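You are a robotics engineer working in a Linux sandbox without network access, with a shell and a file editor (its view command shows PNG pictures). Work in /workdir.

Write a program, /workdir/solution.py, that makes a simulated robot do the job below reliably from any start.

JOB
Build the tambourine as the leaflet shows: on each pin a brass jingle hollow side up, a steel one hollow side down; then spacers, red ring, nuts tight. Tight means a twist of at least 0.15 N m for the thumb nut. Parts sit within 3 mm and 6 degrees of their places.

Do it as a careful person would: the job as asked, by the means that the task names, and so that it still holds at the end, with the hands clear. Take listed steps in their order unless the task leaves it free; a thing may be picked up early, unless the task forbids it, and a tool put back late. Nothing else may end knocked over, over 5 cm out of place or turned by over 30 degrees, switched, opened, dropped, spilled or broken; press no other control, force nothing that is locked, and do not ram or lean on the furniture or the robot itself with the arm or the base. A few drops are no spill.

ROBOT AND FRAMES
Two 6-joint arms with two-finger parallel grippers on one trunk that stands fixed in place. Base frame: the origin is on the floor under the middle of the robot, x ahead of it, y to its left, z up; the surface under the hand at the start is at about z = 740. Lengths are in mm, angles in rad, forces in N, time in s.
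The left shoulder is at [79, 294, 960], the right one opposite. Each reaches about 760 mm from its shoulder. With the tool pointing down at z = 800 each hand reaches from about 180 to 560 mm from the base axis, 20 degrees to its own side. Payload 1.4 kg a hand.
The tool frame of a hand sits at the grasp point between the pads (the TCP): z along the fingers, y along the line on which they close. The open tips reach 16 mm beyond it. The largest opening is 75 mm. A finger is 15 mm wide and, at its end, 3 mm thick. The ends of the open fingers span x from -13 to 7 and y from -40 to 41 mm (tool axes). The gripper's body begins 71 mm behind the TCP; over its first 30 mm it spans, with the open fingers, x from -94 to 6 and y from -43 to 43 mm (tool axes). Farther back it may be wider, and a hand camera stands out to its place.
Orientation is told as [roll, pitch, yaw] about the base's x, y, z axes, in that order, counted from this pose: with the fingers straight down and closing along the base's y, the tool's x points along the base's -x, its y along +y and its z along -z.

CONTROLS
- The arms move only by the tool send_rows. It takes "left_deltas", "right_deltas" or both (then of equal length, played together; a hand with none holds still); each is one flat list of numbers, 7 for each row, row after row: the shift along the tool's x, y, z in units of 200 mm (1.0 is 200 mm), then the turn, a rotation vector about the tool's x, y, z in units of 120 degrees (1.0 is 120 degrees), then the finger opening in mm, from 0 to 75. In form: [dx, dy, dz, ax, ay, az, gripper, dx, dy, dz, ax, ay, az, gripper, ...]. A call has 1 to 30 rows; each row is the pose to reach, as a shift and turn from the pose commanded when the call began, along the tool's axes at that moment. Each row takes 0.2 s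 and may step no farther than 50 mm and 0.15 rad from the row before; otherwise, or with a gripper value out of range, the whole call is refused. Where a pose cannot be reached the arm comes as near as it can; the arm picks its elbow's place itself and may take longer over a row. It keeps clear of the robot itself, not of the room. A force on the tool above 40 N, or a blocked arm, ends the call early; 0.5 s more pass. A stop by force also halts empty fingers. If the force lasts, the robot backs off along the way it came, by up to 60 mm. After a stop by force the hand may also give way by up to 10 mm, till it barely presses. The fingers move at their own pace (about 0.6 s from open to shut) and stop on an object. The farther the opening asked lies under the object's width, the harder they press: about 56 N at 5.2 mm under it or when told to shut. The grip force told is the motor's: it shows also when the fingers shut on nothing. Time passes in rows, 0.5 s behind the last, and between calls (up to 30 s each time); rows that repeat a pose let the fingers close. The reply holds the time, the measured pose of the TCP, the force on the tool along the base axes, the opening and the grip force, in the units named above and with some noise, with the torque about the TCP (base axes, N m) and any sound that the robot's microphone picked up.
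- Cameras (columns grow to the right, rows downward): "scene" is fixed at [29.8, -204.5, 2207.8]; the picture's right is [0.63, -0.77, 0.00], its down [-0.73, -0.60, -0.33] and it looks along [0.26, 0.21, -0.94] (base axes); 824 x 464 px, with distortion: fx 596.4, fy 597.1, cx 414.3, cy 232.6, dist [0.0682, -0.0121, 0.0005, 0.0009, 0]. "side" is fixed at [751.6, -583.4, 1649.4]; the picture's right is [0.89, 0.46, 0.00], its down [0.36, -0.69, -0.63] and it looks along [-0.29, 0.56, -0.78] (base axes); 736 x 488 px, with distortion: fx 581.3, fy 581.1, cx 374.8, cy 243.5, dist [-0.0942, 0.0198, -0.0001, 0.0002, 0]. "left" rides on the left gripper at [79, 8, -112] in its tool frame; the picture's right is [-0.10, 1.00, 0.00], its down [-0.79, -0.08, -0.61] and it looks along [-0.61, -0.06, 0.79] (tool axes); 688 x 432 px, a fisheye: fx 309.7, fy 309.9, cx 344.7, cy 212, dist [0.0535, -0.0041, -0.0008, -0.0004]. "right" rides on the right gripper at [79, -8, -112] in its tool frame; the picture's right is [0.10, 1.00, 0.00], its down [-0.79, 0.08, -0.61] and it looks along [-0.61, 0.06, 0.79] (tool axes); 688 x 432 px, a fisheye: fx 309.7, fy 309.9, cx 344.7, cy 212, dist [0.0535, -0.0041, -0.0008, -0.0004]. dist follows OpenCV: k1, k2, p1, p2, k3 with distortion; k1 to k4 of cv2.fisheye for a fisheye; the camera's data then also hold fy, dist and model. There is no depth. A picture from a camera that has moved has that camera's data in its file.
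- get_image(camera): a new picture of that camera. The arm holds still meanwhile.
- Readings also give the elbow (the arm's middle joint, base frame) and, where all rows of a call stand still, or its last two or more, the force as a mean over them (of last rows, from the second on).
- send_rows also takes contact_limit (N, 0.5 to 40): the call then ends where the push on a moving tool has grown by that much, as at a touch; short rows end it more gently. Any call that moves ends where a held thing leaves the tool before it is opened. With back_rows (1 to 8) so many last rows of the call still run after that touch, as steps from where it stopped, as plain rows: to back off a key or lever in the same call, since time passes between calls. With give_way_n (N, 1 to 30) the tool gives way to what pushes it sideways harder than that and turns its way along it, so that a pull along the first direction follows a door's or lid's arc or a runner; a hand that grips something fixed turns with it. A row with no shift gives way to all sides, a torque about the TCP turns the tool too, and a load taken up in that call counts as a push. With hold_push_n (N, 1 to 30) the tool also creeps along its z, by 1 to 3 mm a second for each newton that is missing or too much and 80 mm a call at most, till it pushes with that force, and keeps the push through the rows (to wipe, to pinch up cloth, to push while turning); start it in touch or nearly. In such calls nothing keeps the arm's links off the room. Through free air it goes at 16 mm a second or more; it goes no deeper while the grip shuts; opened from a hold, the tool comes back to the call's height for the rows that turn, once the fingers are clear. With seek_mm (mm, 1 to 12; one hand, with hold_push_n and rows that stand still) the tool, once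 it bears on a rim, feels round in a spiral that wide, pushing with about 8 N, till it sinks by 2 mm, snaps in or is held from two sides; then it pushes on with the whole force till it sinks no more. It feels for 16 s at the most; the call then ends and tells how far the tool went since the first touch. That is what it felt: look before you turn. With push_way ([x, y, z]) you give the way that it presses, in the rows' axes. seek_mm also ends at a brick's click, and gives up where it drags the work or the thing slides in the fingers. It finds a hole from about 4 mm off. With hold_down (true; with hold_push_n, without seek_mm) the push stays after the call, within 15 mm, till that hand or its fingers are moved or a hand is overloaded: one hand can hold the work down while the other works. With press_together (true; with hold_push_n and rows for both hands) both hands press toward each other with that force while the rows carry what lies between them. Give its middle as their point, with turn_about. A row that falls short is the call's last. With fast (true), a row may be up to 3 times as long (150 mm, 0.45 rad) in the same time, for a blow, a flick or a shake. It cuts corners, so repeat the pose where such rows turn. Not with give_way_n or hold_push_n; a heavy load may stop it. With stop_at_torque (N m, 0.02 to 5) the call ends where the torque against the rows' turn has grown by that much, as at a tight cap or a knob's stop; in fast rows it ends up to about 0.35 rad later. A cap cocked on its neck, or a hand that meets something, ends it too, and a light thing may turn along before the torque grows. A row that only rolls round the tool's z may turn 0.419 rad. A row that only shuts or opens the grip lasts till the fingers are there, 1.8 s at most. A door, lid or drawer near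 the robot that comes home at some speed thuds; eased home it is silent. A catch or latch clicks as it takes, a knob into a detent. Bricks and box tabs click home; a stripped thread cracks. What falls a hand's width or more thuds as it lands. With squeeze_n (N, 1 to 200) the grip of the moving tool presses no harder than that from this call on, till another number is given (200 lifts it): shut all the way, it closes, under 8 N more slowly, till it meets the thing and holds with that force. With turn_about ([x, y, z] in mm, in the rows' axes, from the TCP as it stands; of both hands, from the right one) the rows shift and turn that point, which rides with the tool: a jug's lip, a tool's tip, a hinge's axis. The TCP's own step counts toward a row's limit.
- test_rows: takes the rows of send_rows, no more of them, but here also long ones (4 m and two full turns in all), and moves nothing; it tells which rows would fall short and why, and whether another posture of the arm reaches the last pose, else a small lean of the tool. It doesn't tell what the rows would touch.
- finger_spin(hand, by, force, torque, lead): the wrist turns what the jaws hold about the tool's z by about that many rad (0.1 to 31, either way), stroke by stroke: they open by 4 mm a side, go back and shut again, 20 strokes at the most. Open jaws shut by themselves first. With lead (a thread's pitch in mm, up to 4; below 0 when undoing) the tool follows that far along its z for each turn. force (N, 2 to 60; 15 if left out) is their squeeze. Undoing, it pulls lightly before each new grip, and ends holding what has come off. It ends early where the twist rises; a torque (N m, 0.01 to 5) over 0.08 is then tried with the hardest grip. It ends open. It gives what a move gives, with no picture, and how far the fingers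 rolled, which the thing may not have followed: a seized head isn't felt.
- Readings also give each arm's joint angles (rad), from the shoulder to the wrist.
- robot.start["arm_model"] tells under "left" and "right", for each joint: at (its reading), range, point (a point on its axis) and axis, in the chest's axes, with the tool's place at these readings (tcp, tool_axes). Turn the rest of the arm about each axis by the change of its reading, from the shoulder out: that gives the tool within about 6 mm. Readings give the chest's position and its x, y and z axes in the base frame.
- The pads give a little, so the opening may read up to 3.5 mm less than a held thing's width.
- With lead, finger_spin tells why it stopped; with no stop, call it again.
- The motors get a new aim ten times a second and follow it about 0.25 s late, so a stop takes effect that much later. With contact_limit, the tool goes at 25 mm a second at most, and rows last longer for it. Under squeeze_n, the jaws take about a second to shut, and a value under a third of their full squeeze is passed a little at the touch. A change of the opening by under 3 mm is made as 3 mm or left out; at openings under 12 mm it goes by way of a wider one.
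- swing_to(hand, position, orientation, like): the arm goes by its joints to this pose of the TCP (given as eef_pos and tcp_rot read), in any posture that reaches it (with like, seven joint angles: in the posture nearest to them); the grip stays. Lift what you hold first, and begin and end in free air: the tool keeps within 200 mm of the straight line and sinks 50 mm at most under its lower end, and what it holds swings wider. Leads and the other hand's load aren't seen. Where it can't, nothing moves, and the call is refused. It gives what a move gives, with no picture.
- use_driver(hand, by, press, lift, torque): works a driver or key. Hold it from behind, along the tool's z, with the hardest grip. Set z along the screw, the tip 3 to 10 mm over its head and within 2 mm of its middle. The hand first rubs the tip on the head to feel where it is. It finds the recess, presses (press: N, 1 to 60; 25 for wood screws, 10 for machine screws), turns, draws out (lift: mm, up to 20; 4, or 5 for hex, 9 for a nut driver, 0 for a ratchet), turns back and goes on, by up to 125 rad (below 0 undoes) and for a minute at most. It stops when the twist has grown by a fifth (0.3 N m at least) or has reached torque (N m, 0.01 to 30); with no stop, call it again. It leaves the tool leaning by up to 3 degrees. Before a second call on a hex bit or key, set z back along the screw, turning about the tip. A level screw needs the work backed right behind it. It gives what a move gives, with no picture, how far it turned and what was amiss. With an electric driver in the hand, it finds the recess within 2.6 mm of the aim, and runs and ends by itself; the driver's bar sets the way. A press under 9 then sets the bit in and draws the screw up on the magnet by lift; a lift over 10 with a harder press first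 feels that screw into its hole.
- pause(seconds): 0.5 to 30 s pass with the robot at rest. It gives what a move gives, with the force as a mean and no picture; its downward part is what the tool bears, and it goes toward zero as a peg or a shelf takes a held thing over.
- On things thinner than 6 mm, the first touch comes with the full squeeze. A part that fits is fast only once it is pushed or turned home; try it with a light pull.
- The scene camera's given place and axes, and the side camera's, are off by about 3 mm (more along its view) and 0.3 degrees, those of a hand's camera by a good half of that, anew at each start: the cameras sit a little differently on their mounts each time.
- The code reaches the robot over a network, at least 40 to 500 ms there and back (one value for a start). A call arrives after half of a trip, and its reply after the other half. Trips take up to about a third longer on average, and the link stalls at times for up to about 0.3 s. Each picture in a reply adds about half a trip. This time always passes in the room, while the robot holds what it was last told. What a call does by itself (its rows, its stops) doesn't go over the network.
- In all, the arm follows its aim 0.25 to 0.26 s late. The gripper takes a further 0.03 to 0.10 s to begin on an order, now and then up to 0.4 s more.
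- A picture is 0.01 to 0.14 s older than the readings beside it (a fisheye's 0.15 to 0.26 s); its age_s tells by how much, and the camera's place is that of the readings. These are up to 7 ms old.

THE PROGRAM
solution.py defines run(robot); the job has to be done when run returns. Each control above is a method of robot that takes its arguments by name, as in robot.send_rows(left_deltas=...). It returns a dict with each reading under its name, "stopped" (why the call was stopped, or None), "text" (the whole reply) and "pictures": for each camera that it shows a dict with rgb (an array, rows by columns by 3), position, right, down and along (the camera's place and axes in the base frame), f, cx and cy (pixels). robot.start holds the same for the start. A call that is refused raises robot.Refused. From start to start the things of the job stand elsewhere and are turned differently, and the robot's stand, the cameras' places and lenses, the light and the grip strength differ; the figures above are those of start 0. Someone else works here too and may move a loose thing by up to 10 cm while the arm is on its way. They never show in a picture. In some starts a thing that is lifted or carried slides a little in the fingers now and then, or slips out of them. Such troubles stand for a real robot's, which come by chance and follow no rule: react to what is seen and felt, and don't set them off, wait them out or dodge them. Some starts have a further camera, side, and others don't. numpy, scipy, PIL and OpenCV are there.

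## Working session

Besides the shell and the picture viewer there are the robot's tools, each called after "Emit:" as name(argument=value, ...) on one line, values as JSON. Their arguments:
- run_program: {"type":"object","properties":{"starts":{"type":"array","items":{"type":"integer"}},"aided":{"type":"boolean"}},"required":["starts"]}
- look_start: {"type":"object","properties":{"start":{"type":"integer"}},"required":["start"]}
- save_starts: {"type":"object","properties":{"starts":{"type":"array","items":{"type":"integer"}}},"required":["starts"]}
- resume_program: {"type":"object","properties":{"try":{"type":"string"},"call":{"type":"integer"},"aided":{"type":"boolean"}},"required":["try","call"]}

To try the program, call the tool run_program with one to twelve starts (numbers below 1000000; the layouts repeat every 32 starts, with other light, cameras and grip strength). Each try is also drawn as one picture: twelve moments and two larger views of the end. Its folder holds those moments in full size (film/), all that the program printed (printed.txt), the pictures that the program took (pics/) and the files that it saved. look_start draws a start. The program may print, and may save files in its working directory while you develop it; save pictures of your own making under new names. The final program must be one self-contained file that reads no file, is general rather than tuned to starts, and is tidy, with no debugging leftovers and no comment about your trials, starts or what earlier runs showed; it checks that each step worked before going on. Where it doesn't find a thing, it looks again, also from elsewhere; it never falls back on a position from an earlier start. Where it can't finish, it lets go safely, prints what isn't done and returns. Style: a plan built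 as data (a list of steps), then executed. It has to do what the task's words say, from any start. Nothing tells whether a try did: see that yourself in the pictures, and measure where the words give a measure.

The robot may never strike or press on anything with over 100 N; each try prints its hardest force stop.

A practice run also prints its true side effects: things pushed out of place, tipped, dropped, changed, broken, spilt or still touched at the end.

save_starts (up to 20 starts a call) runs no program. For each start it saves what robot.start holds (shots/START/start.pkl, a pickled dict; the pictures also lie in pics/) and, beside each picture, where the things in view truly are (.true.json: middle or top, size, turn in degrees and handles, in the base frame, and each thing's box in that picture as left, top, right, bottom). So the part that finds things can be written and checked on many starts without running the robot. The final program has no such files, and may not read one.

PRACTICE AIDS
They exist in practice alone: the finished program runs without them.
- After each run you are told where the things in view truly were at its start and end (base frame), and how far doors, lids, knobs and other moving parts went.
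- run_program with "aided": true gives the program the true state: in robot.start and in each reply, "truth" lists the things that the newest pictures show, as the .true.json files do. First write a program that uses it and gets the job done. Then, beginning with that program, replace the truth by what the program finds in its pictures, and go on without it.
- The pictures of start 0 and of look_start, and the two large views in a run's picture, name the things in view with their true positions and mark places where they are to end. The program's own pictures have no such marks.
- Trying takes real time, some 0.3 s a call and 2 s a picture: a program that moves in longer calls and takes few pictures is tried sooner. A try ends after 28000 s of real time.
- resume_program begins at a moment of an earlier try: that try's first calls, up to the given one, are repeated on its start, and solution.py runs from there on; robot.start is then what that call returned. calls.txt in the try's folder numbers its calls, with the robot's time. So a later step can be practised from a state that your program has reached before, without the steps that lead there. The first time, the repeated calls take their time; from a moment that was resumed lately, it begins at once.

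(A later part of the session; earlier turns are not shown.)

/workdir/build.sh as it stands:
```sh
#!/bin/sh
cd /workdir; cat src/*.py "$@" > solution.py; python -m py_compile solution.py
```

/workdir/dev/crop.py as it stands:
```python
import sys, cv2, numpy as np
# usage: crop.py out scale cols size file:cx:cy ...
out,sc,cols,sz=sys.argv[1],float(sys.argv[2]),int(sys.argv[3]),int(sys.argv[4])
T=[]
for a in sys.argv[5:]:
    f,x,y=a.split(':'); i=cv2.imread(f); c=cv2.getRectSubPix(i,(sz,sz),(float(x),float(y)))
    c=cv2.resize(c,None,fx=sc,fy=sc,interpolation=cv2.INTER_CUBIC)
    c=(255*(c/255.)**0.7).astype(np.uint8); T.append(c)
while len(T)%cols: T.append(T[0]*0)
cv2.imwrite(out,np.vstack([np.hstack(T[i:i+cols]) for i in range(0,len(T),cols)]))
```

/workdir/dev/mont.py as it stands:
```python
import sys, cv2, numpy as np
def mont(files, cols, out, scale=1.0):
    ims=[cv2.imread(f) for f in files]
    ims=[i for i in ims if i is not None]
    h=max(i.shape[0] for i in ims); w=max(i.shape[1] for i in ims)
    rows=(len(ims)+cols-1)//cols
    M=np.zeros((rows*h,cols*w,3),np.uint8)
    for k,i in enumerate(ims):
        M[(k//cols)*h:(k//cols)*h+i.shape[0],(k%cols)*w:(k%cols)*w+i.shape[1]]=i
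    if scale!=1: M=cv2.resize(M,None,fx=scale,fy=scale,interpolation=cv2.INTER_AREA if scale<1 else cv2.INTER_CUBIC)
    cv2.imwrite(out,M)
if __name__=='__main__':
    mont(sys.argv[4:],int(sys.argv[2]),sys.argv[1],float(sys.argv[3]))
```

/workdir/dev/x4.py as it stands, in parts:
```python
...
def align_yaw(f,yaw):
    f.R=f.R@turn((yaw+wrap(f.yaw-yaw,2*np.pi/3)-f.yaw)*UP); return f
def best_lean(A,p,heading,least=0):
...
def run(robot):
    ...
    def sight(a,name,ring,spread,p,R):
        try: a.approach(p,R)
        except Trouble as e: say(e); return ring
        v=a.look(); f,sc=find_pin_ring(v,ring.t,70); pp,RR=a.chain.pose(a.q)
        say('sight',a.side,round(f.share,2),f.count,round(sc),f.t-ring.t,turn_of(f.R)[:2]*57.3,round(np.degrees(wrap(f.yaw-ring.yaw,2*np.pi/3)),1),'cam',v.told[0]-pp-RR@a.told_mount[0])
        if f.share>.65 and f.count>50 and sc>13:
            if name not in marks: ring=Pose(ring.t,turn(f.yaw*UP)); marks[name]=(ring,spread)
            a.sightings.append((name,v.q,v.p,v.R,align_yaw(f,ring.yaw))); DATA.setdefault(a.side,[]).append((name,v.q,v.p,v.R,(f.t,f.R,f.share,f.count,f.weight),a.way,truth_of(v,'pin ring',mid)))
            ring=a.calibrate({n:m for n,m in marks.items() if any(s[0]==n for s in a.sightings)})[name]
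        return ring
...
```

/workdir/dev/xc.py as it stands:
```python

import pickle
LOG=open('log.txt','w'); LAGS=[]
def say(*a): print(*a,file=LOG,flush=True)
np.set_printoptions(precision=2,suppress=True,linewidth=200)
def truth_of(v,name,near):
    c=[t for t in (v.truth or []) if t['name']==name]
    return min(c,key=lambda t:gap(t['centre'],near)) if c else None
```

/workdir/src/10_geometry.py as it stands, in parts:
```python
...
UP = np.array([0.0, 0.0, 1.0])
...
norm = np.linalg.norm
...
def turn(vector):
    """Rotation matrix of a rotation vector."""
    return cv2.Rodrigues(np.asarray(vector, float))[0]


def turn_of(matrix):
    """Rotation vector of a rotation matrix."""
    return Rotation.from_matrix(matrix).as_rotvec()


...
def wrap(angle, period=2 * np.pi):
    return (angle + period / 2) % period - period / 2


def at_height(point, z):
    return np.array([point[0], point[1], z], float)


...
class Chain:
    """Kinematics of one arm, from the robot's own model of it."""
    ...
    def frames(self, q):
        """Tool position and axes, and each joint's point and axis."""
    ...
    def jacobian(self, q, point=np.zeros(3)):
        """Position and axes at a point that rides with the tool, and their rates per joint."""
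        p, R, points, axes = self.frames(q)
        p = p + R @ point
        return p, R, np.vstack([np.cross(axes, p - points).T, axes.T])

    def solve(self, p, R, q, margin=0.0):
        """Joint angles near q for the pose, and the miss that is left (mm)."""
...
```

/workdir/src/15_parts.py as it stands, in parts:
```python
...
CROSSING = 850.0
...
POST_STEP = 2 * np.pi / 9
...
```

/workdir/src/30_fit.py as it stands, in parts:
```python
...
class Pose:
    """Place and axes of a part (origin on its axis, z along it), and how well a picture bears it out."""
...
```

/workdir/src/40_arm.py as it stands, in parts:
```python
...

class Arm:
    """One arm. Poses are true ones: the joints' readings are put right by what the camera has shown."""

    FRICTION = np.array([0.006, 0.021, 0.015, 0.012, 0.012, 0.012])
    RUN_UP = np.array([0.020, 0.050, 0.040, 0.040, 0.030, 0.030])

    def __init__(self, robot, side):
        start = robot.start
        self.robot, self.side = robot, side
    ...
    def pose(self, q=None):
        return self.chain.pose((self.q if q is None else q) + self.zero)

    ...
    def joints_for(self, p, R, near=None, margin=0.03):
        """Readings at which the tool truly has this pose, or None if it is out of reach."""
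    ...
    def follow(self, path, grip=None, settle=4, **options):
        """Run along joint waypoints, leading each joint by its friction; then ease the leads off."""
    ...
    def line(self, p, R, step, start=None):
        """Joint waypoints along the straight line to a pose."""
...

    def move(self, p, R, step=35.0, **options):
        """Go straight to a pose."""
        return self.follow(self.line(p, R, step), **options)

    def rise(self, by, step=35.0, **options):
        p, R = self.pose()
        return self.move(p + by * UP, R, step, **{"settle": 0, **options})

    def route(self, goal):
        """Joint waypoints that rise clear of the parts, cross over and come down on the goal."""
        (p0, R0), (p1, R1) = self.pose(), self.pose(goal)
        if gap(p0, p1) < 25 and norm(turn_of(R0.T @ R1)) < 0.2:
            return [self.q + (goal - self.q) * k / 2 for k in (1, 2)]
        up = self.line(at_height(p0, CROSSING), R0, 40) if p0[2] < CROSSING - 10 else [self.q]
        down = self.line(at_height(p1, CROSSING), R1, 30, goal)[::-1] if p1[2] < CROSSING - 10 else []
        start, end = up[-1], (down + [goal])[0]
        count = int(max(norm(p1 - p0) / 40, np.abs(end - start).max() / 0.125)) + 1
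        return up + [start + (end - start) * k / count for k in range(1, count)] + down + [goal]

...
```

Emit:
run_program(starts=[0,8,12], aided=true)

```text
start 0: the program crashed; ended at 167 s after 62 calls; force stops 0; side effects: none; picture: runs/013_start0/film.png
truly, at the start (base frame, mm): pin ring middle [399.0, 110.0, 763.0], turned -120.0 degrees; top ring middle [689.0, 389.0, 745.0], turned -73.0 degrees; brass jingle middle [337.0, -103.0, 761.0], turned -88.0 degrees; steel jingle middle [493.0, -99.0, 761.0], turned -88.0 degrees; brass jingle middle [339.0, -181.0, 761.0], turned -88.0 degrees; steel jingle middle [495.0, -177.0, 761.0], turned -88.0 degrees; brass jingle middle [341.0, -259.0, 761.0], turned -88.0 degrees; steel jingle middle [497.0, -255.0, 761.0], turned -88.0 degrees; brass jingle middle [415.0, -101.0, 761.0], turned -88.0 degrees; steel jingle middle [571.0, -97.0, 761.0], turned -88.0 degrees; brass jingle middle [417.0, -179.0, 761.0], turned -88.0 degrees; steel jingle middle [573.0, -175.0, 761.0], turned -88.0 degrees; brass jingle middle [419.0, -257.0, 761.0], turned -88.0 degrees; steel jingle middle [575.0, -253.0, 761.0], turned -88.0 degrees; spacer middle [245.0, 353.0, 748.0], turned -161.0 degrees; spacer middle [564.0, 167.0, 748.0], turned -102.0 degrees
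truly, at the end (base frame, mm): pin ring middle [292.0, 35.0, 763.0], turned -121.0 degrees; top ring middle [689.0, 389.0, 745.0], turned -73.0 degrees; brass jingle middle [337.0, -103.0, 761.0], turned -88.0 degrees; steel jingle middle [493.0, -99.0, 761.0], turned -88.0 degrees; brass jingle middle [339.0, -181.0, 761.0], turned -88.0 degrees; steel jingle middle [495.0, -177.0, 761.0], turned -88.0 degrees; brass jingle middle [341.0, -259.0, 761.0], turned -88.0 degrees; steel jingle middle [497.0, -255.0, 761.0], turned -88.0 degrees; brass jingle middle [415.0, -101.0, 761.0], turned -88.0 degrees; steel jingle middle [571.0, -97.0, 761.0], turned -88.0 degrees; brass jingle middle [417.0, -179.0, 761.0], turned -88.0 degrees; steel jingle middle [573.0, -175.0, 761.0], turned -88.0 degrees; brass jingle middle [419.0, -257.0, 761.0], turned -88.0 degrees; steel jingle middle [575.0, -253.0, 761.0], turned -88.0 degrees; spacer middle [245.0, 353.0, 748.0], turned -161.0 degrees; spacer middle [564.0, 167.0, 748.0], turned -102.0 degrees
Traceback (most recent call last):
  File "solution.py", line 733, in run
    if lean is not None: L.approach(p,attitude(hh,lean),grip=75); v=L.look(); say(k,v.pixels(c+8*UP))
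                         ~~~~~~~~~~^^^^^^^^^^^^^^^^^^^^^^^^^^^^^
  File "solution.py", line 600, in approach
    back = self.line(p + drop * UP, R, 50, goal)[-1] - goal
           ~~~~~~~~~^^^^^^^^^^^^^^^^^^^^^^^^^^^^
  File "solution.py", line 563, in line
    raise Trouble(f"the {self.side} hand cannot reach {np.round(p)}")
<run_path>.Trouble: the left hand cannot reach [694. 388. 835.]

start 8: the program crashed; ended at 187 s after 66 calls; force stops 0; side effects: none; picture: runs/013_start8/film.png
truly, at the start (base frame, mm): pin ring middle [431.0, 73.0, 763.0], turned 94.0 degrees; top ring middle [616.0, 331.0, 745.0], turned -174.0 degrees; brass jingle middle [425.0, -223.0, 761.0], turned -75.0 degrees; steel jingle middle [575.0, -182.0, 761.0], turned -75.0 degrees; brass jingle middle [445.0, -298.0, 761.0], turned -75.0 degrees; steel jingle middle [596.0, -257.0, 761.0], turned -75.0 degrees; brass jingle middle [466.0, -373.0, 761.0], turned -75.0 degrees; steel jingle middle [616.0, -332.0, 761.0], turned -75.0 degrees; brass jingle middle [500.0, -202.0, 761.0], turned -75.0 degrees; steel jingle middle [651.0, -161.0, 761.0], turned -75.0 degrees; brass jingle middle [521.0, -277.0, 761.0], turned -75.0 degrees; steel jingle middle [671.0, -236.0, 761.0], turned -75.0 degrees; brass jingle middle [541.0, -353.0, 761.0], turned -75.0 degrees; steel jingle middle [692.0, -312.0, 761.0], turned -75.0 degrees; spacer middle [476.0, 409.0, 748.0], turned 72.0 degrees; spacer middle [394.0, 515.0, 748.0], turned -122.0 degrees
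truly, at the end (base frame, mm): pin ring middle [301.0, 21.0, 763.0], turned 92.0 degrees; top ring middle [616.0, 331.0, 745.0], turned -174.0 degrees; brass jingle middle [425.0, -223.0, 761.0], turned -75.0 degrees; steel jingle middle [575.0, -182.0, 761.0], turned -75.0 degrees; brass jingle middle [445.0, -298.0, 761.0], turned -75.0 degrees; steel jingle middle [596.0, -257.0, 761.0], turned -75.0 degrees; brass jingle middle [466.0, -373.0, 761.0], turned -75.0 degrees; steel jingle middle [616.0, -332.0, 761.0], turned -75.0 degrees; brass jingle middle [500.0, -202.0, 761.0], turned -75.0 degrees; steel jingle middle [651.0, -161.0, 761.0], turned -75.0 degrees; brass jingle middle [521.0, -277.0, 761.0], turned -75.0 degrees; steel jingle middle [671.0, -236.0, 761.0], turned -75.0 degrees; brass jingle middle [541.0, -353.0, 761.0], turned -75.0 degrees; steel jingle middle [692.0, -312.0, 761.0], turned -75.0 degrees; spacer middle [476.0, 409.0, 748.0], turned 72.0 degrees; spacer middle [394.0, 515.0, 748.0], turned -122.0 degrees
Traceback (most recent call last):
  File "solution.py", line 733, in run
    if lean is not None: L.approach(p,attitude(hh,lean),grip=75); v=L.look(); say(k,v.pixels(c+8*UP))
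                         ~~~~~~~~~~^^^^^^^^^^^^^^^^^^^^^^^^^^^^^
  File "solution.py", line 600, in approach
    back = self.line(p + drop * UP, R, 50, goal)[-1] - goal
           ~~~~~~~~~^^^^^^^^^^^^^^^^^^^^^^^^^^^^
  File "solution.py", line 563, in line
    raise Trouble(f"the {self.side} hand cannot reach {np.round(p)}")
<run_path>.Trouble: the left hand cannot reach [614. 331. 835.]

start 12: the program crashed; ended at 28 s after 12 calls; force stops 0; side effects: none; picture: runs/013_start12/film.png
truly, at the start (base frame, mm): pin ring middle [474.0, -20.0, 763.0], turned 173.0 degrees; top ring middle [638.0, 369.0, 745.0], turned 7.0 degrees; brass jingle middle [377.0, -262.0, 761.0], turned -75.0 degrees; steel jingle middle [527.0, -221.0, 761.0], turned -75.0 degrees; brass jingle middle [397.0, -337.0, 761.0], turned -75.0 degrees; steel jingle middle [548.0, -296.0, 761.0], turned -75.0 degrees; brass jingle middle [418.0, -413.0, 761.0], turned -75.0 degrees; steel jingle middle [568.0, -372.0, 761.0], turned -75.0 degrees; brass jingle middle [452.0, -242.0, 761.0], turned -75.0 degrees; steel jingle middle [603.0, -201.0, 761.0], turned -75.0 degrees; brass jingle middle [473.0, -317.0, 761.0], turned -75.0 degrees; steel jingle middle [623.0, -276.0, 761.0], turned -75.0 degrees; brass jingle middle [493.0, -392.0, 761.0], turned -75.0 degrees; steel jingle middle [644.0, -351.0, 761.0], turned -75.0 degrees; spacer middle [402.0, 144.0, 748.0], turned 122.0 degrees; spacer middle [610.0, -68.0, 748.0], turned 36.0 degrees
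truly, at the end (base frame, mm): pin ring middle [474.0, -20.0, 763.0], turned 173.0 degrees; top ring middle [638.0, 369.0, 745.0], turned 7.0 degrees; brass jingle middle [377.0, -262.0, 761.0], turned -75.0 degrees; steel jingle middle [527.0, -221.0, 761.0], turned -75.0 degrees; brass jingle middle [397.0, -337.0, 761.0], turned -75.0 degrees; steel jingle middle [548.0, -296.0, 761.0], turned -75.0 degrees; brass jingle middle [418.0, -413.0, 761.0], turned -75.0 degrees; steel jingle middle [568.0, -372.0, 761.0], turned -75.0 degrees; brass jingle middle [452.0, -242.0, 761.0], turned -75.0 degrees; steel jingle middle [603.0, -201.0, 761.0], turned -75.0 degrees; brass jingle middle [473.0, -317.0, 761.0], turned -75.0 degrees; steel jingle middle [623.0, -276.0, 761.0], turned -75.0 degrees; brass jingle middle [493.0, -392.0, 761.0], turned -75.0 degrees; steel jingle middle [644.0, -351.0, 761.0], turned -75.0 degrees; spacer middle [402.0, 144.0, 748.0], turned 122.0 degrees; spacer middle [610.0, -68.0, 748.0], turned 36.0 degrees
Traceback (most recent call last):
  File "solution.py", line 711, in run
    L.approach(g+25*UP-R@G,R,grip=55); v=L.look(); f=fit(v,ring_outline,black_on_mat,ring,[.01,.01,.02,6,6,5],(12,6,3,2,2),extra=post_marks); say('pre',round(f.share,2),f.count,f.t-ring.t)
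    ~~~~~~~~~~^^^^^^^^^^^^^^^^^^^^^^^
  File "solution.py", line 605, in approach
    reply = self.follow(self.route(goal + back) + [goal + back * k / 7 for k in range(7, -1, -1)], **options)
                        ~~~~~~~~~~^^^^^^^^^^^^^
  File "solution.py", line 581, in route
    down = self.line(at_height(p1, CROSSING), R1, 30, goal)[::-1] if p1[2] < CROSSING - 10 else []
           ~~~~~~~~~^^^^^^^^^^^^^^^^^^^^^^^^^^^^^^^^^^^^^^^
  File "solution.py", line 563, in line
    raise Trouble(f"the {self.side} hand cannot reach {np.round(p)}")
<run_path>.Trouble: the left hand cannot reach [388. -52. 850.]
```

```bash
cd /workdir; ls runs | tail -3; for r in runs/013_start*; do tail -1 $r/calls.txt | cut -c1-100; done; grep -v approach runs/013_start0/log.txt | cut -c1-170
```

```text
013_start0
013_start12
013_start8
62 167.3 s get_image
12 27.9 s get_image
66 187.2 s get_image
pin ring [([404.0, 109.0], 0.87)]
red ring [([694.0, 388.0], 0.61)]
brass jingle [([424.0, -180.0], 0.9), ([422.0, -101.0], 0.83), ([426.0, -256.0], 0.8), ([348.0, -182.0], 0.79), ([345.0, -102.0], 0.78), ([351.0, -259.0], 0.71)]
steel jingle [([500.0, -178.0], 0.89), ([581.0, -176.0], 0.86), ([498.0, -99.0], 0.84), ([503.0, -257.0], 0.81), ([579.0, -97.0], 0.8), ([583.0, -255.0], 0.77)]
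spacer [([570.0, 167.0], 0.98), ([338.0, 420.0], 0.95), ([250.0, 353.0], 0.93)]
nut [([610.0, 587.0], 0.98), ([247.0, 300.0], 0.97), ([276.0, -436.0], 0.44), ([368.0, 189.0], 0.4)]
sight left 0.93 152 43 [-12.91   1.84   0.62] [-1.3   3.32] -30.4 cam [-0.2  -0.54  0.5 ]
sight left 0.82 162 24 [-1.02 -1.08 -1.44] [-0.61 -1.02] -38.8 cam [0.08 0.46 0.46]
sight left 0.89 185 42 [-5.1   1.72 -0.36] [-2.02 -0.48] 0.3 cam [ 0.07 -0.45  0.25]
sight left 0.7 33 6 [ 2.09  0.87 -4.34] [ 0.07 -0.71] 42.2 cam [ 0.12 -0.25  0.4 ]
zero [  5.44   6.4  -20.5  -42.25  25.5   -0.  ] [412.65 105.47 740.  ] -30.964243506758876
grip 4.695559756400772 1 0.0
dest [298.  38. 740.] 8.246211251235321
pre 0.89 165 [-0.95 -1.71 -3.07]
closed 21.2 55.6 [-1.   0.7  0.3]
held 0.9 120 [412.54  99.64 777.86] [ -1.59  -0.67 -30.97] [-1.1  0.6 -3.6] 21.2
sight left 0.87 124 19 [  7.18 -13.07   0.28] [-1.37  0.99] -1.1 cam [-0.21 -0.53  0.16]
sight left 0.86 138 33 [-0.43  2.07  0.89] [-1.36 -0.27] -0.8 cam [-0.08  0.15  0.41]
sight left 0.84 136 22 [-2.5   0.71  0.25] [-0.9   1.16] -0.7 cam [ 0.05 -0.56  0.34]
sight left 0.82 120 33 [2.11 3.14 1.03] [-0.43 -0.88] -0.4 cam [-0.54  0.08  0.5 ]
sight left 0.73 127 28 [-3.75  1.84  0.46] [-0.24 -0.21] -0.1 cam [ 0.2  -0.5   0.24]
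sight left 0.65 128 57 [-2.83 -0.18  0.05] [-0.62 -0.47] 0.1 cam [-0.2   0.11  0.52]
sight left 0.83 113 27 [ 0.82  2.4  -1.04] [-0.18 -0.42] 0.0 cam [-0.23 -0.21  0.54]
sight left 0.87 177 46 [1.08 1.62 0.12] [ 0.01 -0.36] 0.1 cam [-0.17 -0.63  0.44]
sight left 0.87 135 41 [ 0.39 -0.85  0.16] [-0.23 -0.15] -0.1 cam [-0.22 -0.17  0.59]
sight left 0.7 149 17 [-0.71 -1.64 -0.84] [0.84 0.59] 0.9 cam [ 0.12  0.17 -0.09]
sight left 0.67 150 58 [0.28 0.39 0.1 ] [-0.22  0.05] -0.0 cam [-0.09  0.18  0.5 ]
sight left 0.9 119 29 [-0.5   1.79  1.61] [-2.18 -1.14] -1.6 cam [-0.2  -0.49  0.42]
sight left 0.71 141 27 [-0.92  0.15 -1.69] [-0.3  -0.33] -0.4 cam [ 0.28 -0.19  0.12]
sight left 0.9 113 22 [ 0.12 -0.77  1.09] [ 0.25 -0.21] -0.0 cam [-0.41 -0.55  0.37]
zero [ 13.57   0.26   2.11 -38.34  37.42   7.96] [ 0.41  2.7  -1.93] [ 8.35  1.85 25.99  1.32  1.11  1.25] [299.15  34.6  740.  ]
nut [337.29 143.81]
spacer [336.72 137.64]
```

```bash
cd /workdir; python - <<'E'
p='/workdir/src/40_arm.py'; s=open(p).read()
s=s.replace('''    def move(self, p, R, step=35.0, **options):''','''    def upward(self, q, by, step=35.0):
        """Joint waypoints straight up; where the arm is at its stretch, the shoulder alone lifts the hand."""
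        count, path = int(by / step) + 1, []
        for _ in range(count):
            p, R, rates = self.chain.jacobian(q + self.zero)
            straight = self.joints_for(p + by / count * UP, R, q, 0.01)
            q = q + SHOULDER * by / count / rates[2, 1] if straight is None or norm(straight - q) > 0.4 else straight
            path.append(q)
        return path

    def move(self, p, R, step=35.0, **options):''')
s=s.replace('''        p, R = self.pose()
        return self.move(p + by * UP, R, step, **{"settle": 0, **options})''','''        return self.follow(self.upward(self.q, by, step), **{"settle": 0, **options})''')
s=s.replace("up = self.line(at_height(p0, CROSSING), R0, 40) if","up = self.upward(self.q, CROSSING - p0[2], 40) if")
s=s.replace("down = self.line(at_height(p1, CROSSING), R1, 30, goal)[::-1] if","down = self.upward(goal, CROSSING - p1[2], 30)[::-1] if")
s=s.replace("back = self.line(p + drop * UP, R, 50, goal)[-1] - goal","back = self.upward(goal, drop)[-1] - goal")
s=s.replace("class Arm:","SHOULDER = np.eye(6)[1]\n\n\nclass Arm:")
open(p,'w').write(s)
p='/workdir/dev/x4.py'; s=open(p).read()
s=s.replace("wrap(f.yaw-yaw,2*np.pi/3)-f.yaw","wrap(f.yaw-yaw,POST_STEP)-f.yaw")
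s=s.replace("truth_of(v,'pin ring',mid)))","truth_of(v,'pin ring',mid),v.told))")
open(p,'w').write(s)
E
./build.sh dev/xc.py dev/x4.py; python dev/crop.py dev/c1.png 7 4 60 $(ls runs/013_start0/pics/*left.png | tail -4 | head -4 | awk '{print $1":340:"(NR%2?143:190)}') $(ls runs/013_start8/pics/*left.png | tail -4 | awk '{print $1":340:"(NR%2?143:190)}')
```

```text
(no output)
```

Emit:
run_program(starts=[0,8,12], aided=true)

```text
start 0: the program ran to its end; ended at 280 s after 102 calls; force stops 0; side effects: none; picture: runs/014_start0/film.png
truly, at the start (base frame, mm): pin ring middle [399.0, 110.0, 763.0], turned -120.0 degrees; top ring middle [689.0, 389.0, 745.0], turned -73.0 degrees; brass jingle middle [337.0, -103.0, 761.0], turned -88.0 degrees; steel jingle middle [493.0, -99.0, 761.0], turned -88.0 degrees; brass jingle middle [339.0, -181.0, 761.0], turned -88.0 degrees; steel jingle middle [495.0, -177.0, 761.0], turned -88.0 degrees; brass jingle middle [341.0, -259.0, 761.0], turned -88.0 degrees; steel jingle middle [497.0, -255.0, 761.0], turned -88.0 degrees; brass jingle middle [415.0, -101.0, 761.0], turned -88.0 degrees; steel jingle middle [571.0, -97.0, 761.0], turned -88.0 degrees; brass jingle middle [417.0, -179.0, 761.0], turned -88.0 degrees; steel jingle middle [573.0, -175.0, 761.0], turned -88.0 degrees; brass jingle middle [419.0, -257.0, 761.0], turned -88.0 degrees; steel jingle middle [575.0, -253.0, 761.0], turned -88.0 degrees; spacer middle [245.0, 353.0, 748.0], turned -161.0 degrees; spacer middle [564.0, 167.0, 748.0], turned -102.0 degrees
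truly, at the end (base frame, mm): pin ring middle [295.0, 34.0, 763.0], turned -121.0 degrees; top ring middle [689.0, 389.0, 745.0], turned -73.0 degrees; brass jingle middle [337.0, -103.0, 761.0], turned -88.0 degrees; steel jingle middle [493.0, -99.0, 761.0], turned -88.0 degrees; brass jingle middle [339.0, -181.0, 761.0], turned -88.0 degrees; steel jingle middle [495.0, -177.0, 761.0], turned -88.0 degrees; brass jingle middle [341.0, -259.0, 761.0], turned -88.0 degrees; steel jingle middle [497.0, -255.0, 761.0], turned -88.0 degrees; brass jingle middle [415.0, -101.0, 761.0], turned -88.0 degrees; steel jingle middle [571.0, -97.0, 761.0], turned -88.0 degrees; brass jingle middle [417.0, -179.0, 761.0], turned -88.0 degrees; steel jingle middle [573.0, -175.0, 761.0], turned -88.0 degrees; brass jingle middle [419.0, -257.0, 761.0], turned -88.0 degrees; steel jingle middle [575.0, -253.0, 761.0], turned -88.0 degrees; spacer middle [245.0, 353.0, 748.0], turned -161.0 degrees; spacer middle [564.0, 167.0, 748.0], turned -102.0 degrees

start 8: the program ran to its end; ended at 314 s after 108 calls; force stops 0; side effects: none; picture: runs/014_start8/film.png
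truly, at the start (base frame, mm): pin ring middle [431.0, 73.0, 763.0], turned 94.0 degrees; top ring middle [616.0, 331.0, 745.0], turned -174.0 degrees; brass jingle middle [425.0, -223.0, 761.0], turned -75.0 degrees; steel jingle middle [575.0, -182.0, 761.0], turned -75.0 degrees; brass jingle middle [445.0, -298.0, 761.0], turned -75.0 degrees; steel jingle middle [596.0, -257.0, 761.0], turned -75.0 degrees; brass jingle middle [466.0, -373.0, 761.0], turned -75.0 degrees; steel jingle middle [616.0, -332.0, 761.0], turned -75.0 degrees; brass jingle middle [500.0, -202.0, 761.0], turned -75.0 degrees; steel jingle middle [651.0, -161.0, 761.0], turned -75.0 degrees; brass jingle middle [521.0, -277.0, 761.0], turned -75.0 degrees; steel jingle middle [671.0, -236.0, 761.0], turned -75.0 degrees; brass jingle middle [541.0, -353.0, 761.0], turned -75.0 degrees; steel jingle middle [692.0, -312.0, 761.0], turned -75.0 degrees; spacer middle [476.0, 409.0, 748.0], turned 72.0 degrees; spacer middle [394.0, 515.0, 748.0], turned -122.0 degrees
truly, at the end (base frame, mm): pin ring middle [300.0, 23.0, 763.0], turned 93.0 degrees; top ring middle [616.0, 331.0, 745.0], turned -174.0 degrees; brass jingle middle [425.0, -223.0, 761.0], turned -75.0 degrees; steel jingle middle [575.0, -182.0, 761.0], turned -75.0 degrees; brass jingle middle [445.0, -298.0, 761.0], turned -75.0 degrees; steel jingle middle [596.0, -257.0, 761.0], turned -75.0 degrees; brass jingle middle [466.0, -373.0, 761.0], turned -75.0 degrees; steel jingle middle [616.0, -332.0, 761.0], turned -75.0 degrees; brass jingle middle [500.0, -202.0, 761.0], turned -75.0 degrees; steel jingle middle [651.0, -161.0, 761.0], turned -75.0 degrees; brass jingle middle [521.0, -277.0, 761.0], turned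 -75.0 degrees; steel jingle middle [671.0, -236.0, 761.0], turned -75.0 degrees; brass jingle middle [541.0, -353.0, 761.0], turned -75.0 degrees; steel jingle middle [692.0, -312.0, 761.0], turned -75.0 degrees; spacer middle [476.0, 409.0, 748.0], turned 72.0 degrees; spacer middle [394.0, 515.0, 748.0], turned -122.0 degrees

start 12: the program ran to its end; ended at 291 s after 105 calls; force stops 0; side effects: none; picture: runs/014_start12/film.png
truly, at the start (base frame, mm): pin ring middle [474.0, -20.0, 763.0], turned 173.0 degrees; top ring middle [638.0, 369.0, 745.0], turned 7.0 degrees; brass jingle middle [377.0, -262.0, 761.0], turned -75.0 degrees; steel jingle middle [527.0, -221.0, 761.0], turned -75.0 degrees; brass jingle middle [397.0, -337.0, 761.0], turned -75.0 degrees; steel jingle middle [548.0, -296.0, 761.0], turned -75.0 degrees; brass jingle middle [418.0, -413.0, 761.0], turned -75.0 degrees; steel jingle middle [568.0, -372.0, 761.0], turned -75.0 degrees; brass jingle middle [452.0, -242.0, 761.0], turned -75.0 degrees; steel jingle middle [603.0, -201.0, 761.0], turned -75.0 degrees; brass jingle middle [473.0, -317.0, 761.0], turned -75.0 degrees; steel jingle middle [623.0, -276.0, 761.0], turned -75.0 degrees; brass jingle middle [493.0, -392.0, 761.0], turned -75.0 degrees; steel jingle middle [644.0, -351.0, 761.0], turned -75.0 degrees; spacer middle [402.0, 144.0, 748.0], turned 122.0 degrees; spacer middle [610.0, -68.0, 748.0], turned 36.0 degrees
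truly, at the end (base frame, mm): pin ring middle [287.0, 41.0, 763.0], turned 172.0 degrees; top ring middle [638.0, 369.0, 745.0], turned 7.0 degrees; brass jingle middle [377.0, -262.0, 761.0], turned -75.0 degrees; steel jingle middle [527.0, -221.0, 761.0], turned -75.0 degrees; brass jingle middle [397.0, -337.0, 761.0], turned -75.0 degrees; steel jingle middle [548.0, -296.0, 761.0], turned -75.0 degrees; brass jingle middle [418.0, -413.0, 761.0], turned -75.0 degrees; steel jingle middle [568.0, -372.0, 761.0], turned -75.0 degrees; brass jingle middle [452.0, -242.0, 761.0], turned -75.0 degrees; steel jingle middle [603.0, -201.0, 761.0], turned -75.0 degrees; brass jingle middle [473.0, -317.0, 761.0], turned -75.0 degrees; steel jingle middle [623.0, -276.0, 761.0], turned -75.0 degrees; brass jingle middle [493.0, -392.0, 761.0], turned -75.0 degrees; steel jingle middle [644.0, -351.0, 761.0], turned -75.0 degrees; spacer middle [402.0, 144.0, 748.0], turned 122.0 degrees; spacer middle [610.0, -68.0, 748.0], turned 36.0 degrees
```

```bash
cd /workdir; for r in runs/014_start*; do tail -1 $r/calls.txt | cut -c1-100;  grep -E '^(zero|nut |spacer |red|held|closed|dest|ADRIFT)' $r/log.txt | grep -v '\[(' | cut -c1-170; done
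```

```text
102 280.0 s get_image
zero [  7.97   5.82 -17.08 -30.45  26.4   16.59] [408.7  107.09 740.  ] -29.347168381743657
dest [298.  38. 740.] 8.246211251235321
closed 21.2 55.6 [-3.3  2.2  0.3]
held 0.92 123 [405.45 102.39 779.37] [ -1.18   0.72 -30.01] [ 1.  -0.9 -3.4] 21.2
zero [ 12.65  -2.36   9.65 -43.45  35.45   7.74] [ 0.36  2.33 -2.6 ] [1.58 1.54 1.18 1.3  1.24 1.08] [301.18  34.11 740.  ]
nut [336.9  141.09]
spacer [338.5  138.52]
red ring [334.44  82.03]
red ring [347.78 192.35]
zero [  4.6   -1.77  17.34 -52.35  21.05  72.94] [-1.27  0.65 -0.72] [1.62 1.34 1.66 1.01 1.58 1.71] [302.12  35.53 740.  ]
105 290.9 s get_image
zero [ -2.05  34.53 -42.3   39.11  20.04 -48.14] [473.25 -19.09 740.  ] -58.34182342480373
dest [298.  30. 740.] 2.0
closed 21.3 60.0 [-1.2  1.5  0.4]
held 0.92 160 [454.86  -6.87 774.53] [  1.82   4.49 -58.23] [-0.1  1.3 -4.2] 21.3
zero [ -2.5   10.18   3.23  17.44  21.47 -17.22] [ 0.65 -0.75 -1.37] [1.99 2.3  1.34 2.25 1.68 4.04] [282.03  42.42 740.  ]
nut [343.85 140.26]
nut [345.26 134.3 ]
spacer [341.88 138.13]
spacer [340.24 131.66]
red ring [339.54  92.71]
red ring [356.24 238.88]
ADRIFT right None clock: 214.2
ADRIFT right None clock: 224.8
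ADRIFT right None clock: 282.5
zero [ -8.14  11.27   8.16  17.28   6.95 -52.24] [-0.48 -0.36 -0.64] [1.29 1.02 0.71 0.8  1.16 1.52] [280.76  39.74 740.  ]
108 313.4 s get_image
zero [-15.27   1.05  -1.57  14.63 -10.57   3.4 ] [429.9   73.21 740.  ] -57.250559252406404
dest [298.  30. 740.] 2.0
closed 21.5 56.0 [ 2.3 -1.5  1.1]
held 0.84 107 [428.32  66.37 776.66] [ -1.37   0.45 -57.08] [-0.4 -0.2 -4.1] 21.5
zero [-15.24  -1.69  12.82   6.67  -7.37  33.24] [ 1.58  0.28 -2.26] [1.33 0.87 0.73 1.02 1.04 1.16] [297.9   24.07 740.  ]
nut [339.08 142.3 ]
nut [338.7  136.31]
spacer [338.32 137.9 ]
spacer [337.76 131.43]
red ring [340.93 129.3 ]
red ring [355.21 236.61]
zero [-19.16   4.45  19.56   9.64 -17.39 -24.04] [2.33 0.66 1.13] [1.51 1.65 1.16 1.08 1.54 1.65] [296.57  22.06 740.  ]
```

```bash
cd /workdir; f8=($(ls runs/014_start8/pics/*left.png | tail -6)); f12=($(ls runs/014_start12/pics/*left.png | tail -6)); python dev/crop.py dev/c1.png 6 4 66 ${f8[0]}:339:142 ${f8[1]}:339:136 ${f8[2]}:338:138 ${f8[3]}:338:131 ${f12[0]}:343:140 ${f12[1]}:345:134 ${f12[2]}:342:138 ${f12[3]}:340:131; python dev/mont.py dev/m1.png 2 1.2 ${f8[4]} ${f8[5]}; grep -A12 ADRIFT runs/014_start12/log.txt | head -16; grep -n -i "reach" runs/014_start12/calls.txt | head
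```

```text
ADRIFT right None clock: 214.2
left_eef_pos: [205.3, 432.4, 965.3]
left_tcp_rot: [-0.012, -0.05, 0.614]
left_force: [1.0, 0.0, 1.0]
left_torque: [0.02, 0.04, -0.01]
left_opening: 74.9
left_grip_force: 0.1
left_joint an
  approach right [ -9.37 -41.33 -29.02  58.73 -19.86  20.81] [ 0.21  1.3  20.53]
sight right 0.92 160 29 [-0.49 -0.83 -0.47] [ 0.38 -0.38] 0.2 cam [-2.01  1.19 -0.07]
  approach right [ 4.83 11.12  6.35 -4.91 15.49 -3.65] [-0.73 -1.86 -6.4 ]
sight right 0.93 134 20 [ 0.37 -1.13 -1.44] [0.02 0.16] -0.0 cam [-0.28  0.98  0.1 ]
ADRIFT right None clock: 224.8
left_eef_pos: [204.8, 432.2, 965.4]
left_tcp_rot: [-0.012, -0.049, 0.615]
left_force: [1.0, 0.2, 0.5]
```

View /workdir/dev/c1.png

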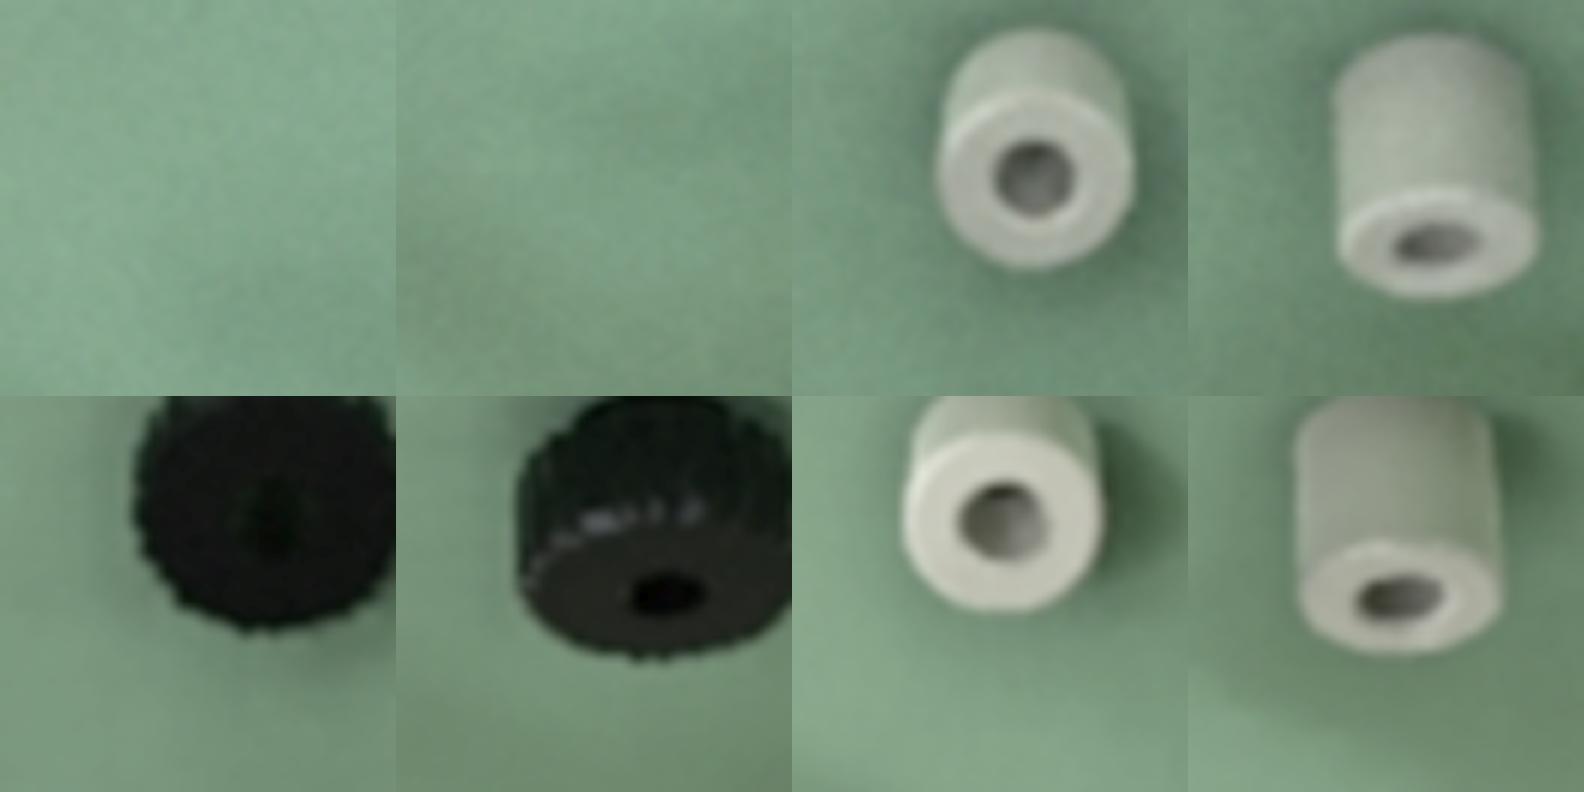

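View /workdir/dev/m1.png

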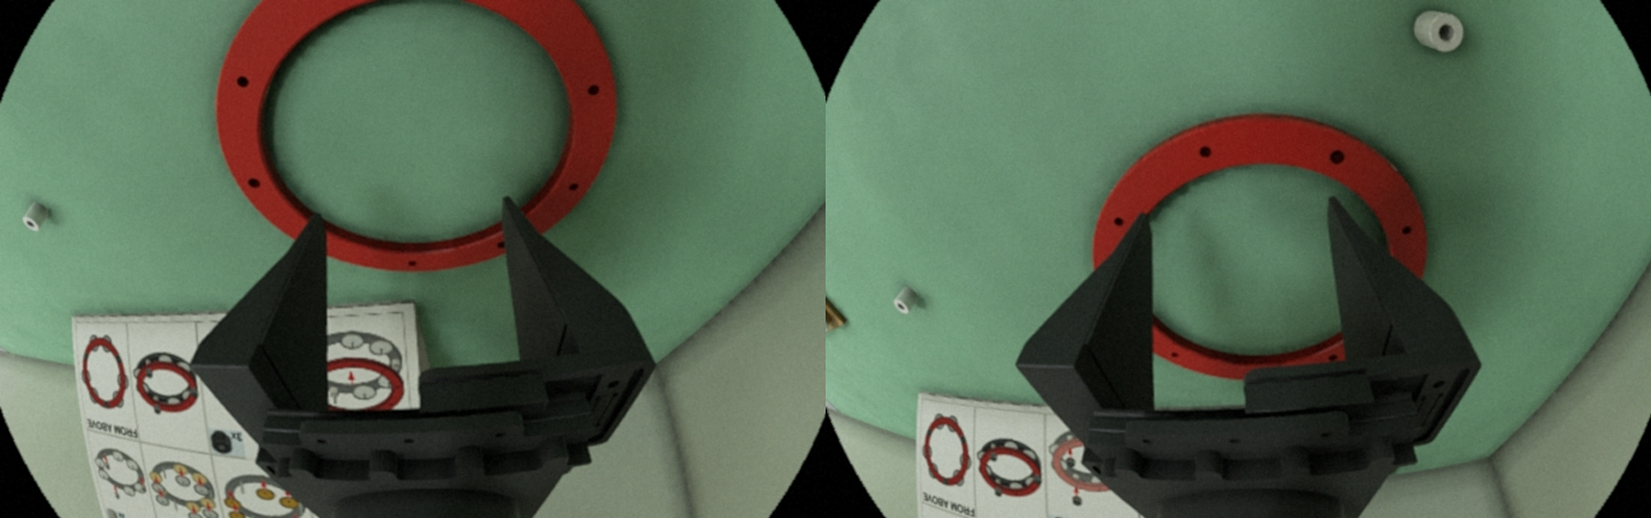

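```bash
cd /workdir; grep '^nut \[(' runs/014_start*/log.txt; cat > dev/f3.py <<'E'
import sys,time; sys.path.insert(0,'dev')
from lib import *
def grav(ch,q):
    p,R,pts,ax=ch.frames(q); P=[pts[2],pts[3],p-120*R[:,2]]; first=[2,3,6]; t=np.zeros(6)
    for Pk,n,m in zip(P,first,(1.,1.,1.)):
        t[:n]+=m*(np.cross(Pk-pts[:n],-UP)*ax[:n]).sum(1)/100
    return t
for s in (0,8,12):
  DATA,LAGS,am,ml,mr=pickle.load(open(f'runs/014_start{s}/data.pkl','rb'))
  for side,m0 in(('left',ml),('right',mr)):
    ch=Chain(am[side],np.array([0,0,960.])); S=[]
    for name,q,e,ax,(t,R,sh,n,w),way,T,told in DATA[side]:
        if name!='b' or sh<.7 or n<100: continue
        Rt=told[1]@m0[1].T; qc,_=ch.solve(told[0]-Rt@m0[0],Rt,q); TT=T or TT
        S.append((q,qc,e,ax,Pose(t,R,weight=w),grav(ch,q),way))
    y0=np.median([x[4].yaw for x in S]); S=[x for x in S if abs(x[4].yaw-y0)<.04]
    print(s,side,len(S),'q-qc',np.std([x[0]-x[1] for x in S],0)*1e3)
    slack=np.diag([0.001,0.001,0.002,0.4,0.4,0.3])**2; W=[np.linalg.cholesky(np.linalg.inv(np.linalg.inv(x[4].weight+1e-4*np.eye(6))+slack)).T for x in S]
    for cam,flex,play in ((0,1e-9,1e-9),(1,1e-9,1e-9),(1,1e-9,.003),(1,.015,.003)):
        sp=np.r_[[.03]*6,[1.2]*3,[.003]*3,.5,.5,.05,[flex]*6,[play]*6]
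        def mis(x,raw=False):
            v=x*sp; out=[] if raw else [x]; t0=at_height(TT['centre'],740)+[v[12],v[13],0]; R0=turn(UP*(y0+v[14]))
            for (q,qc,e,ax,f,g,way),w in zip(S,W):
                p,R=ch.pose((qc if cam else q)+v[:6]+v[15:21]*g+v[21:27]*way); into=ax@(R@turn(v[9:12])@m0[1]).T; t=e+into@(t0-p-R@(m0[0]+v[6:9]))
                r=np.r_[turn_of(into@R0@f.R.T),t-f.t]; out.append(r if raw else w@r)
            return np.concatenate(out)
        so=least_squares(mis,np.zeros(len(sp)),loss='soft_l1',f_scale=2); r=mis(so.x,True).reshape(-1,6)*[1e3,1e3,1e3,1,1,1]; v=so.x*sp
        print('  cost',round(so.cost),'rms',np.sqrt((r**2).mean(0)).round(1),'mount',v[6:9].round(1),'play',(v[21:27]*1e3).round(1),'flex',(v[16:20]*1e3).round(1))
E
python dev/f3.py
```

```text
runs/014_start0/log.txt:nut [([610.0, 587.0], 0.98), ([247.0, 300.0], 0.97), ([277.0, -437.0], 0.45), ([368.0, 189.0], 0.41)]
runs/014_start12/log.txt:nut [([630.0, 110.0], 0.98), ([425.0, 315.0], 0.97), ([451.0, 165.0], 0.96), ([232.0, -514.0], 0.42), ([544.0, 35.0], 0.41), ([178.0, -586.0], 0.41)]
runs/014_start8/log.txt:nut [([334.0, 519.0], 0.98), ([392.0, 261.0], 0.97), ([411.0, 361.0], 0.97), ([154.0, 18.0], 0.53), ([153.0, 44.0], 0.46), ([154.0, -8.0], 0.45)]
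0 left 11 q-qc [0.61 1.86 2.35 1.59 1.06 0.73]
  cost 86 rms [19.2  9.4 13.2  1.1  1.1  0.8] mount [ 0.4  2.1 -4.9] play [ 0. -0.  0.  0.  0. -0.] flex [ 0. -0.  0. -0.]
  cost 79 rms [19.2  9.7 13.3  1.   1.1  0.7] mount [ 0.7  2.  -4.1] play [ 0.  0.  0.  0.  0. -0.] flex [-0.  0.  0.  0.]
  cost 73 rms [19.1  9.6 12.5  0.8  1.2  0.7] mount [-0.1  1.9 -3.5] play [-2.4 -0.1  0.2  0.4 -0.6 -0.7] flex [ 0.  0. -0.  0.]
  cost 49 rms [18.7  8.9 12.6  0.7  1.   0.4] mount [ 0.8  2.4 -0.3] play [-2.  -0.3  0.2  0.3 -0.7 -0.6] flex [ 2.4  1.3 15.5 12.4]
0 right 13 q-qc [1.45 4.   6.2  4.08 1.2  1.6 ]
  cost 159 rms [ 7.2 10.9 11.2  0.9  1.3  1.1] mount [-1.   0.5 -0.7] play [0. 0. 0. 0. 0. 0.] flex [-0. -0.  0.  0.]
  cost 154 rms [ 7.4 11.1 11.2  0.9  1.3  1.1] mount [-0.6 -0.5 -0.8] play [0. 0. 0. 0. 0. 0.] flex [-0. -0.  0.  0.]
  cost 152 rms [ 7.4 10.6 11.8  0.9  1.3  1.1] mount [-0.7 -0.4 -1. ] play [-1.4 -0.   0.2  0.4 -1.1  1.2] flex [ 0.  0. -0.  0.]
  cost 131 rms [ 7.8 11.  11.4  0.9  1.1  0.8] mount [ 0.4 -0.5  1.5] play [-0.4 -0.3  0.3  0.4 -1.   0.6] flex [ 2.1 -0.1  9.5  4.2]
8 left 14 q-qc [1.61 1.48 2.59 1.63 0.74 1.8 ]
  cost 91 rms [5.8 3.9 4.5 0.9 0.8 0.7] mount [ 1.4  0.5 -2.8] play [ 0.  0.  0. -0.  0.  0.] flex [-0.  0.  0.  0.]
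  cost 87 rms [5.8 3.8 4.3 0.9 0.8 0.7] mount [ 0.7  0.5 -2. ] play [0. 0. 0. 0. 0. 0.] flex [-0.  0.  0.  0.]
  cost 83 rms [5.7 3.8 4.6 0.8 0.8 0.7] mount [ 0.3  0.4 -2. ] play [-1.3  0.   0.  -0.1  0.1  0.7] flex [-0. -0. -0.  0.]
  cost 59 rms [5.2 3.7 4.7 0.5 0.7 0.5] mount [ 1.2  0.5 -0.3] play [-0.9 -0.1 -0.1 -0.2  0.3 -0. ] flex [ 1.   1.9 15.5 10.5]
8 right 14 q-qc [2.43 2.57 3.72 1.86 0.91 2.54]
  cost 151 rms [7.1 8.2 8.4 0.9 1.2 0.9] mount [2.5 0.9 1.4] play [ 0. -0.  0.  0.  0. -0.] flex [ 0.  0. -0. -0.]
  cost 161 rms [7.1 8.7 8.4 0.9 1.3 0.9] mount [1.2 1.5 1.5] play [ 0. -0.  0.  0.  0.  0.] flex [ 0. -0.  0.  0.]
  cost 154 rms [7.2 8.6 8.9 0.8 1.2 0.9] mount [0.8 1.6 1.2] play [-1.9  0.4  0.2 -0.1 -0.5 -0.6] flex [-0.  0.  0.  0.]
  cost 142 rms [7.5 8.1 9.  0.6 1.2 0.8] mount [1.4 1.8 2.4] play [-1.9  0.2 -0.1 -0.2 -1.  -0.6] flex [0.1 6.1 7.6 1.3]
12 left 14 q-qc [0.73 1.33 1.81 1.19 0.6  0.98]
  cost 132 rms [ 7.6 22.1  9.1  1.3  1.1  0.7] mount [ 0.3 -0.5 -0.5] play [ 0.  0.  0.  0.  0. -0.] flex [0. 0. 0. 0.]
  cost 134 rms [ 7.7 21.9  9.4  1.3  1.1  0.8] mount [ 0.5 -0.2 -0. ] play [ 0. -0.  0. -0.  0.  0.] flex [ 0.  0. -0.  0.]
  cost 127 rms [ 7.7 21.8  9.4  1.4  1.1  0.7] mount [ 0.1 -0.3 -0.1] play [-1.4  0.1 -0.  -0.2  0.9 -0. ] flex [-0. -0.  0. -0.]
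  cost 100 rms [ 6.4 21.9  9.6  1.1  1.1  0.7] mount [ 0.9 -0.3  1.1] play [-1.4  0.  -0.2 -0.3  1.8 -0.6] flex [ 0.5  2.5 14.  18.1]
12 right 13 q-qc [1.89 4.19 7.29 3.84 0.94 2.31]
  cost 116 rms [4.5 4.6 2.6 0.6 0.9 0.8] mount [-0.6 -0.4 -0.6] play [0. 0. 0. 0. 0. 0.] flex [ 0. -0.  0.  0.]
  cost 113 rms [4.5 4.8 2.7 0.6 0.8 0.8] mount [ 0.6 -0.5 -0.5] play [ 0.  0.  0.  0.  0. -0.] flex [-0. -0.  0.  0.]
  cost 98 rms [4.5 4.5 2.7 0.6 0.8 0.7] mount [-0.4 -0.6  0. ] play [-2.9 -0.5  0.1 -0.2 -0.8  3.4] flex [ 0. -0.  0. -0.]
  cost 89 rms [4.3 5.  2.9 0.7 0.8 0.7] mount [-0.9  0.  -0. ] play [-3.8 -0.7 -0.3 -0.2 -2.1  4.2] flex [-0.9 -0.   6.2 -7.2]
```

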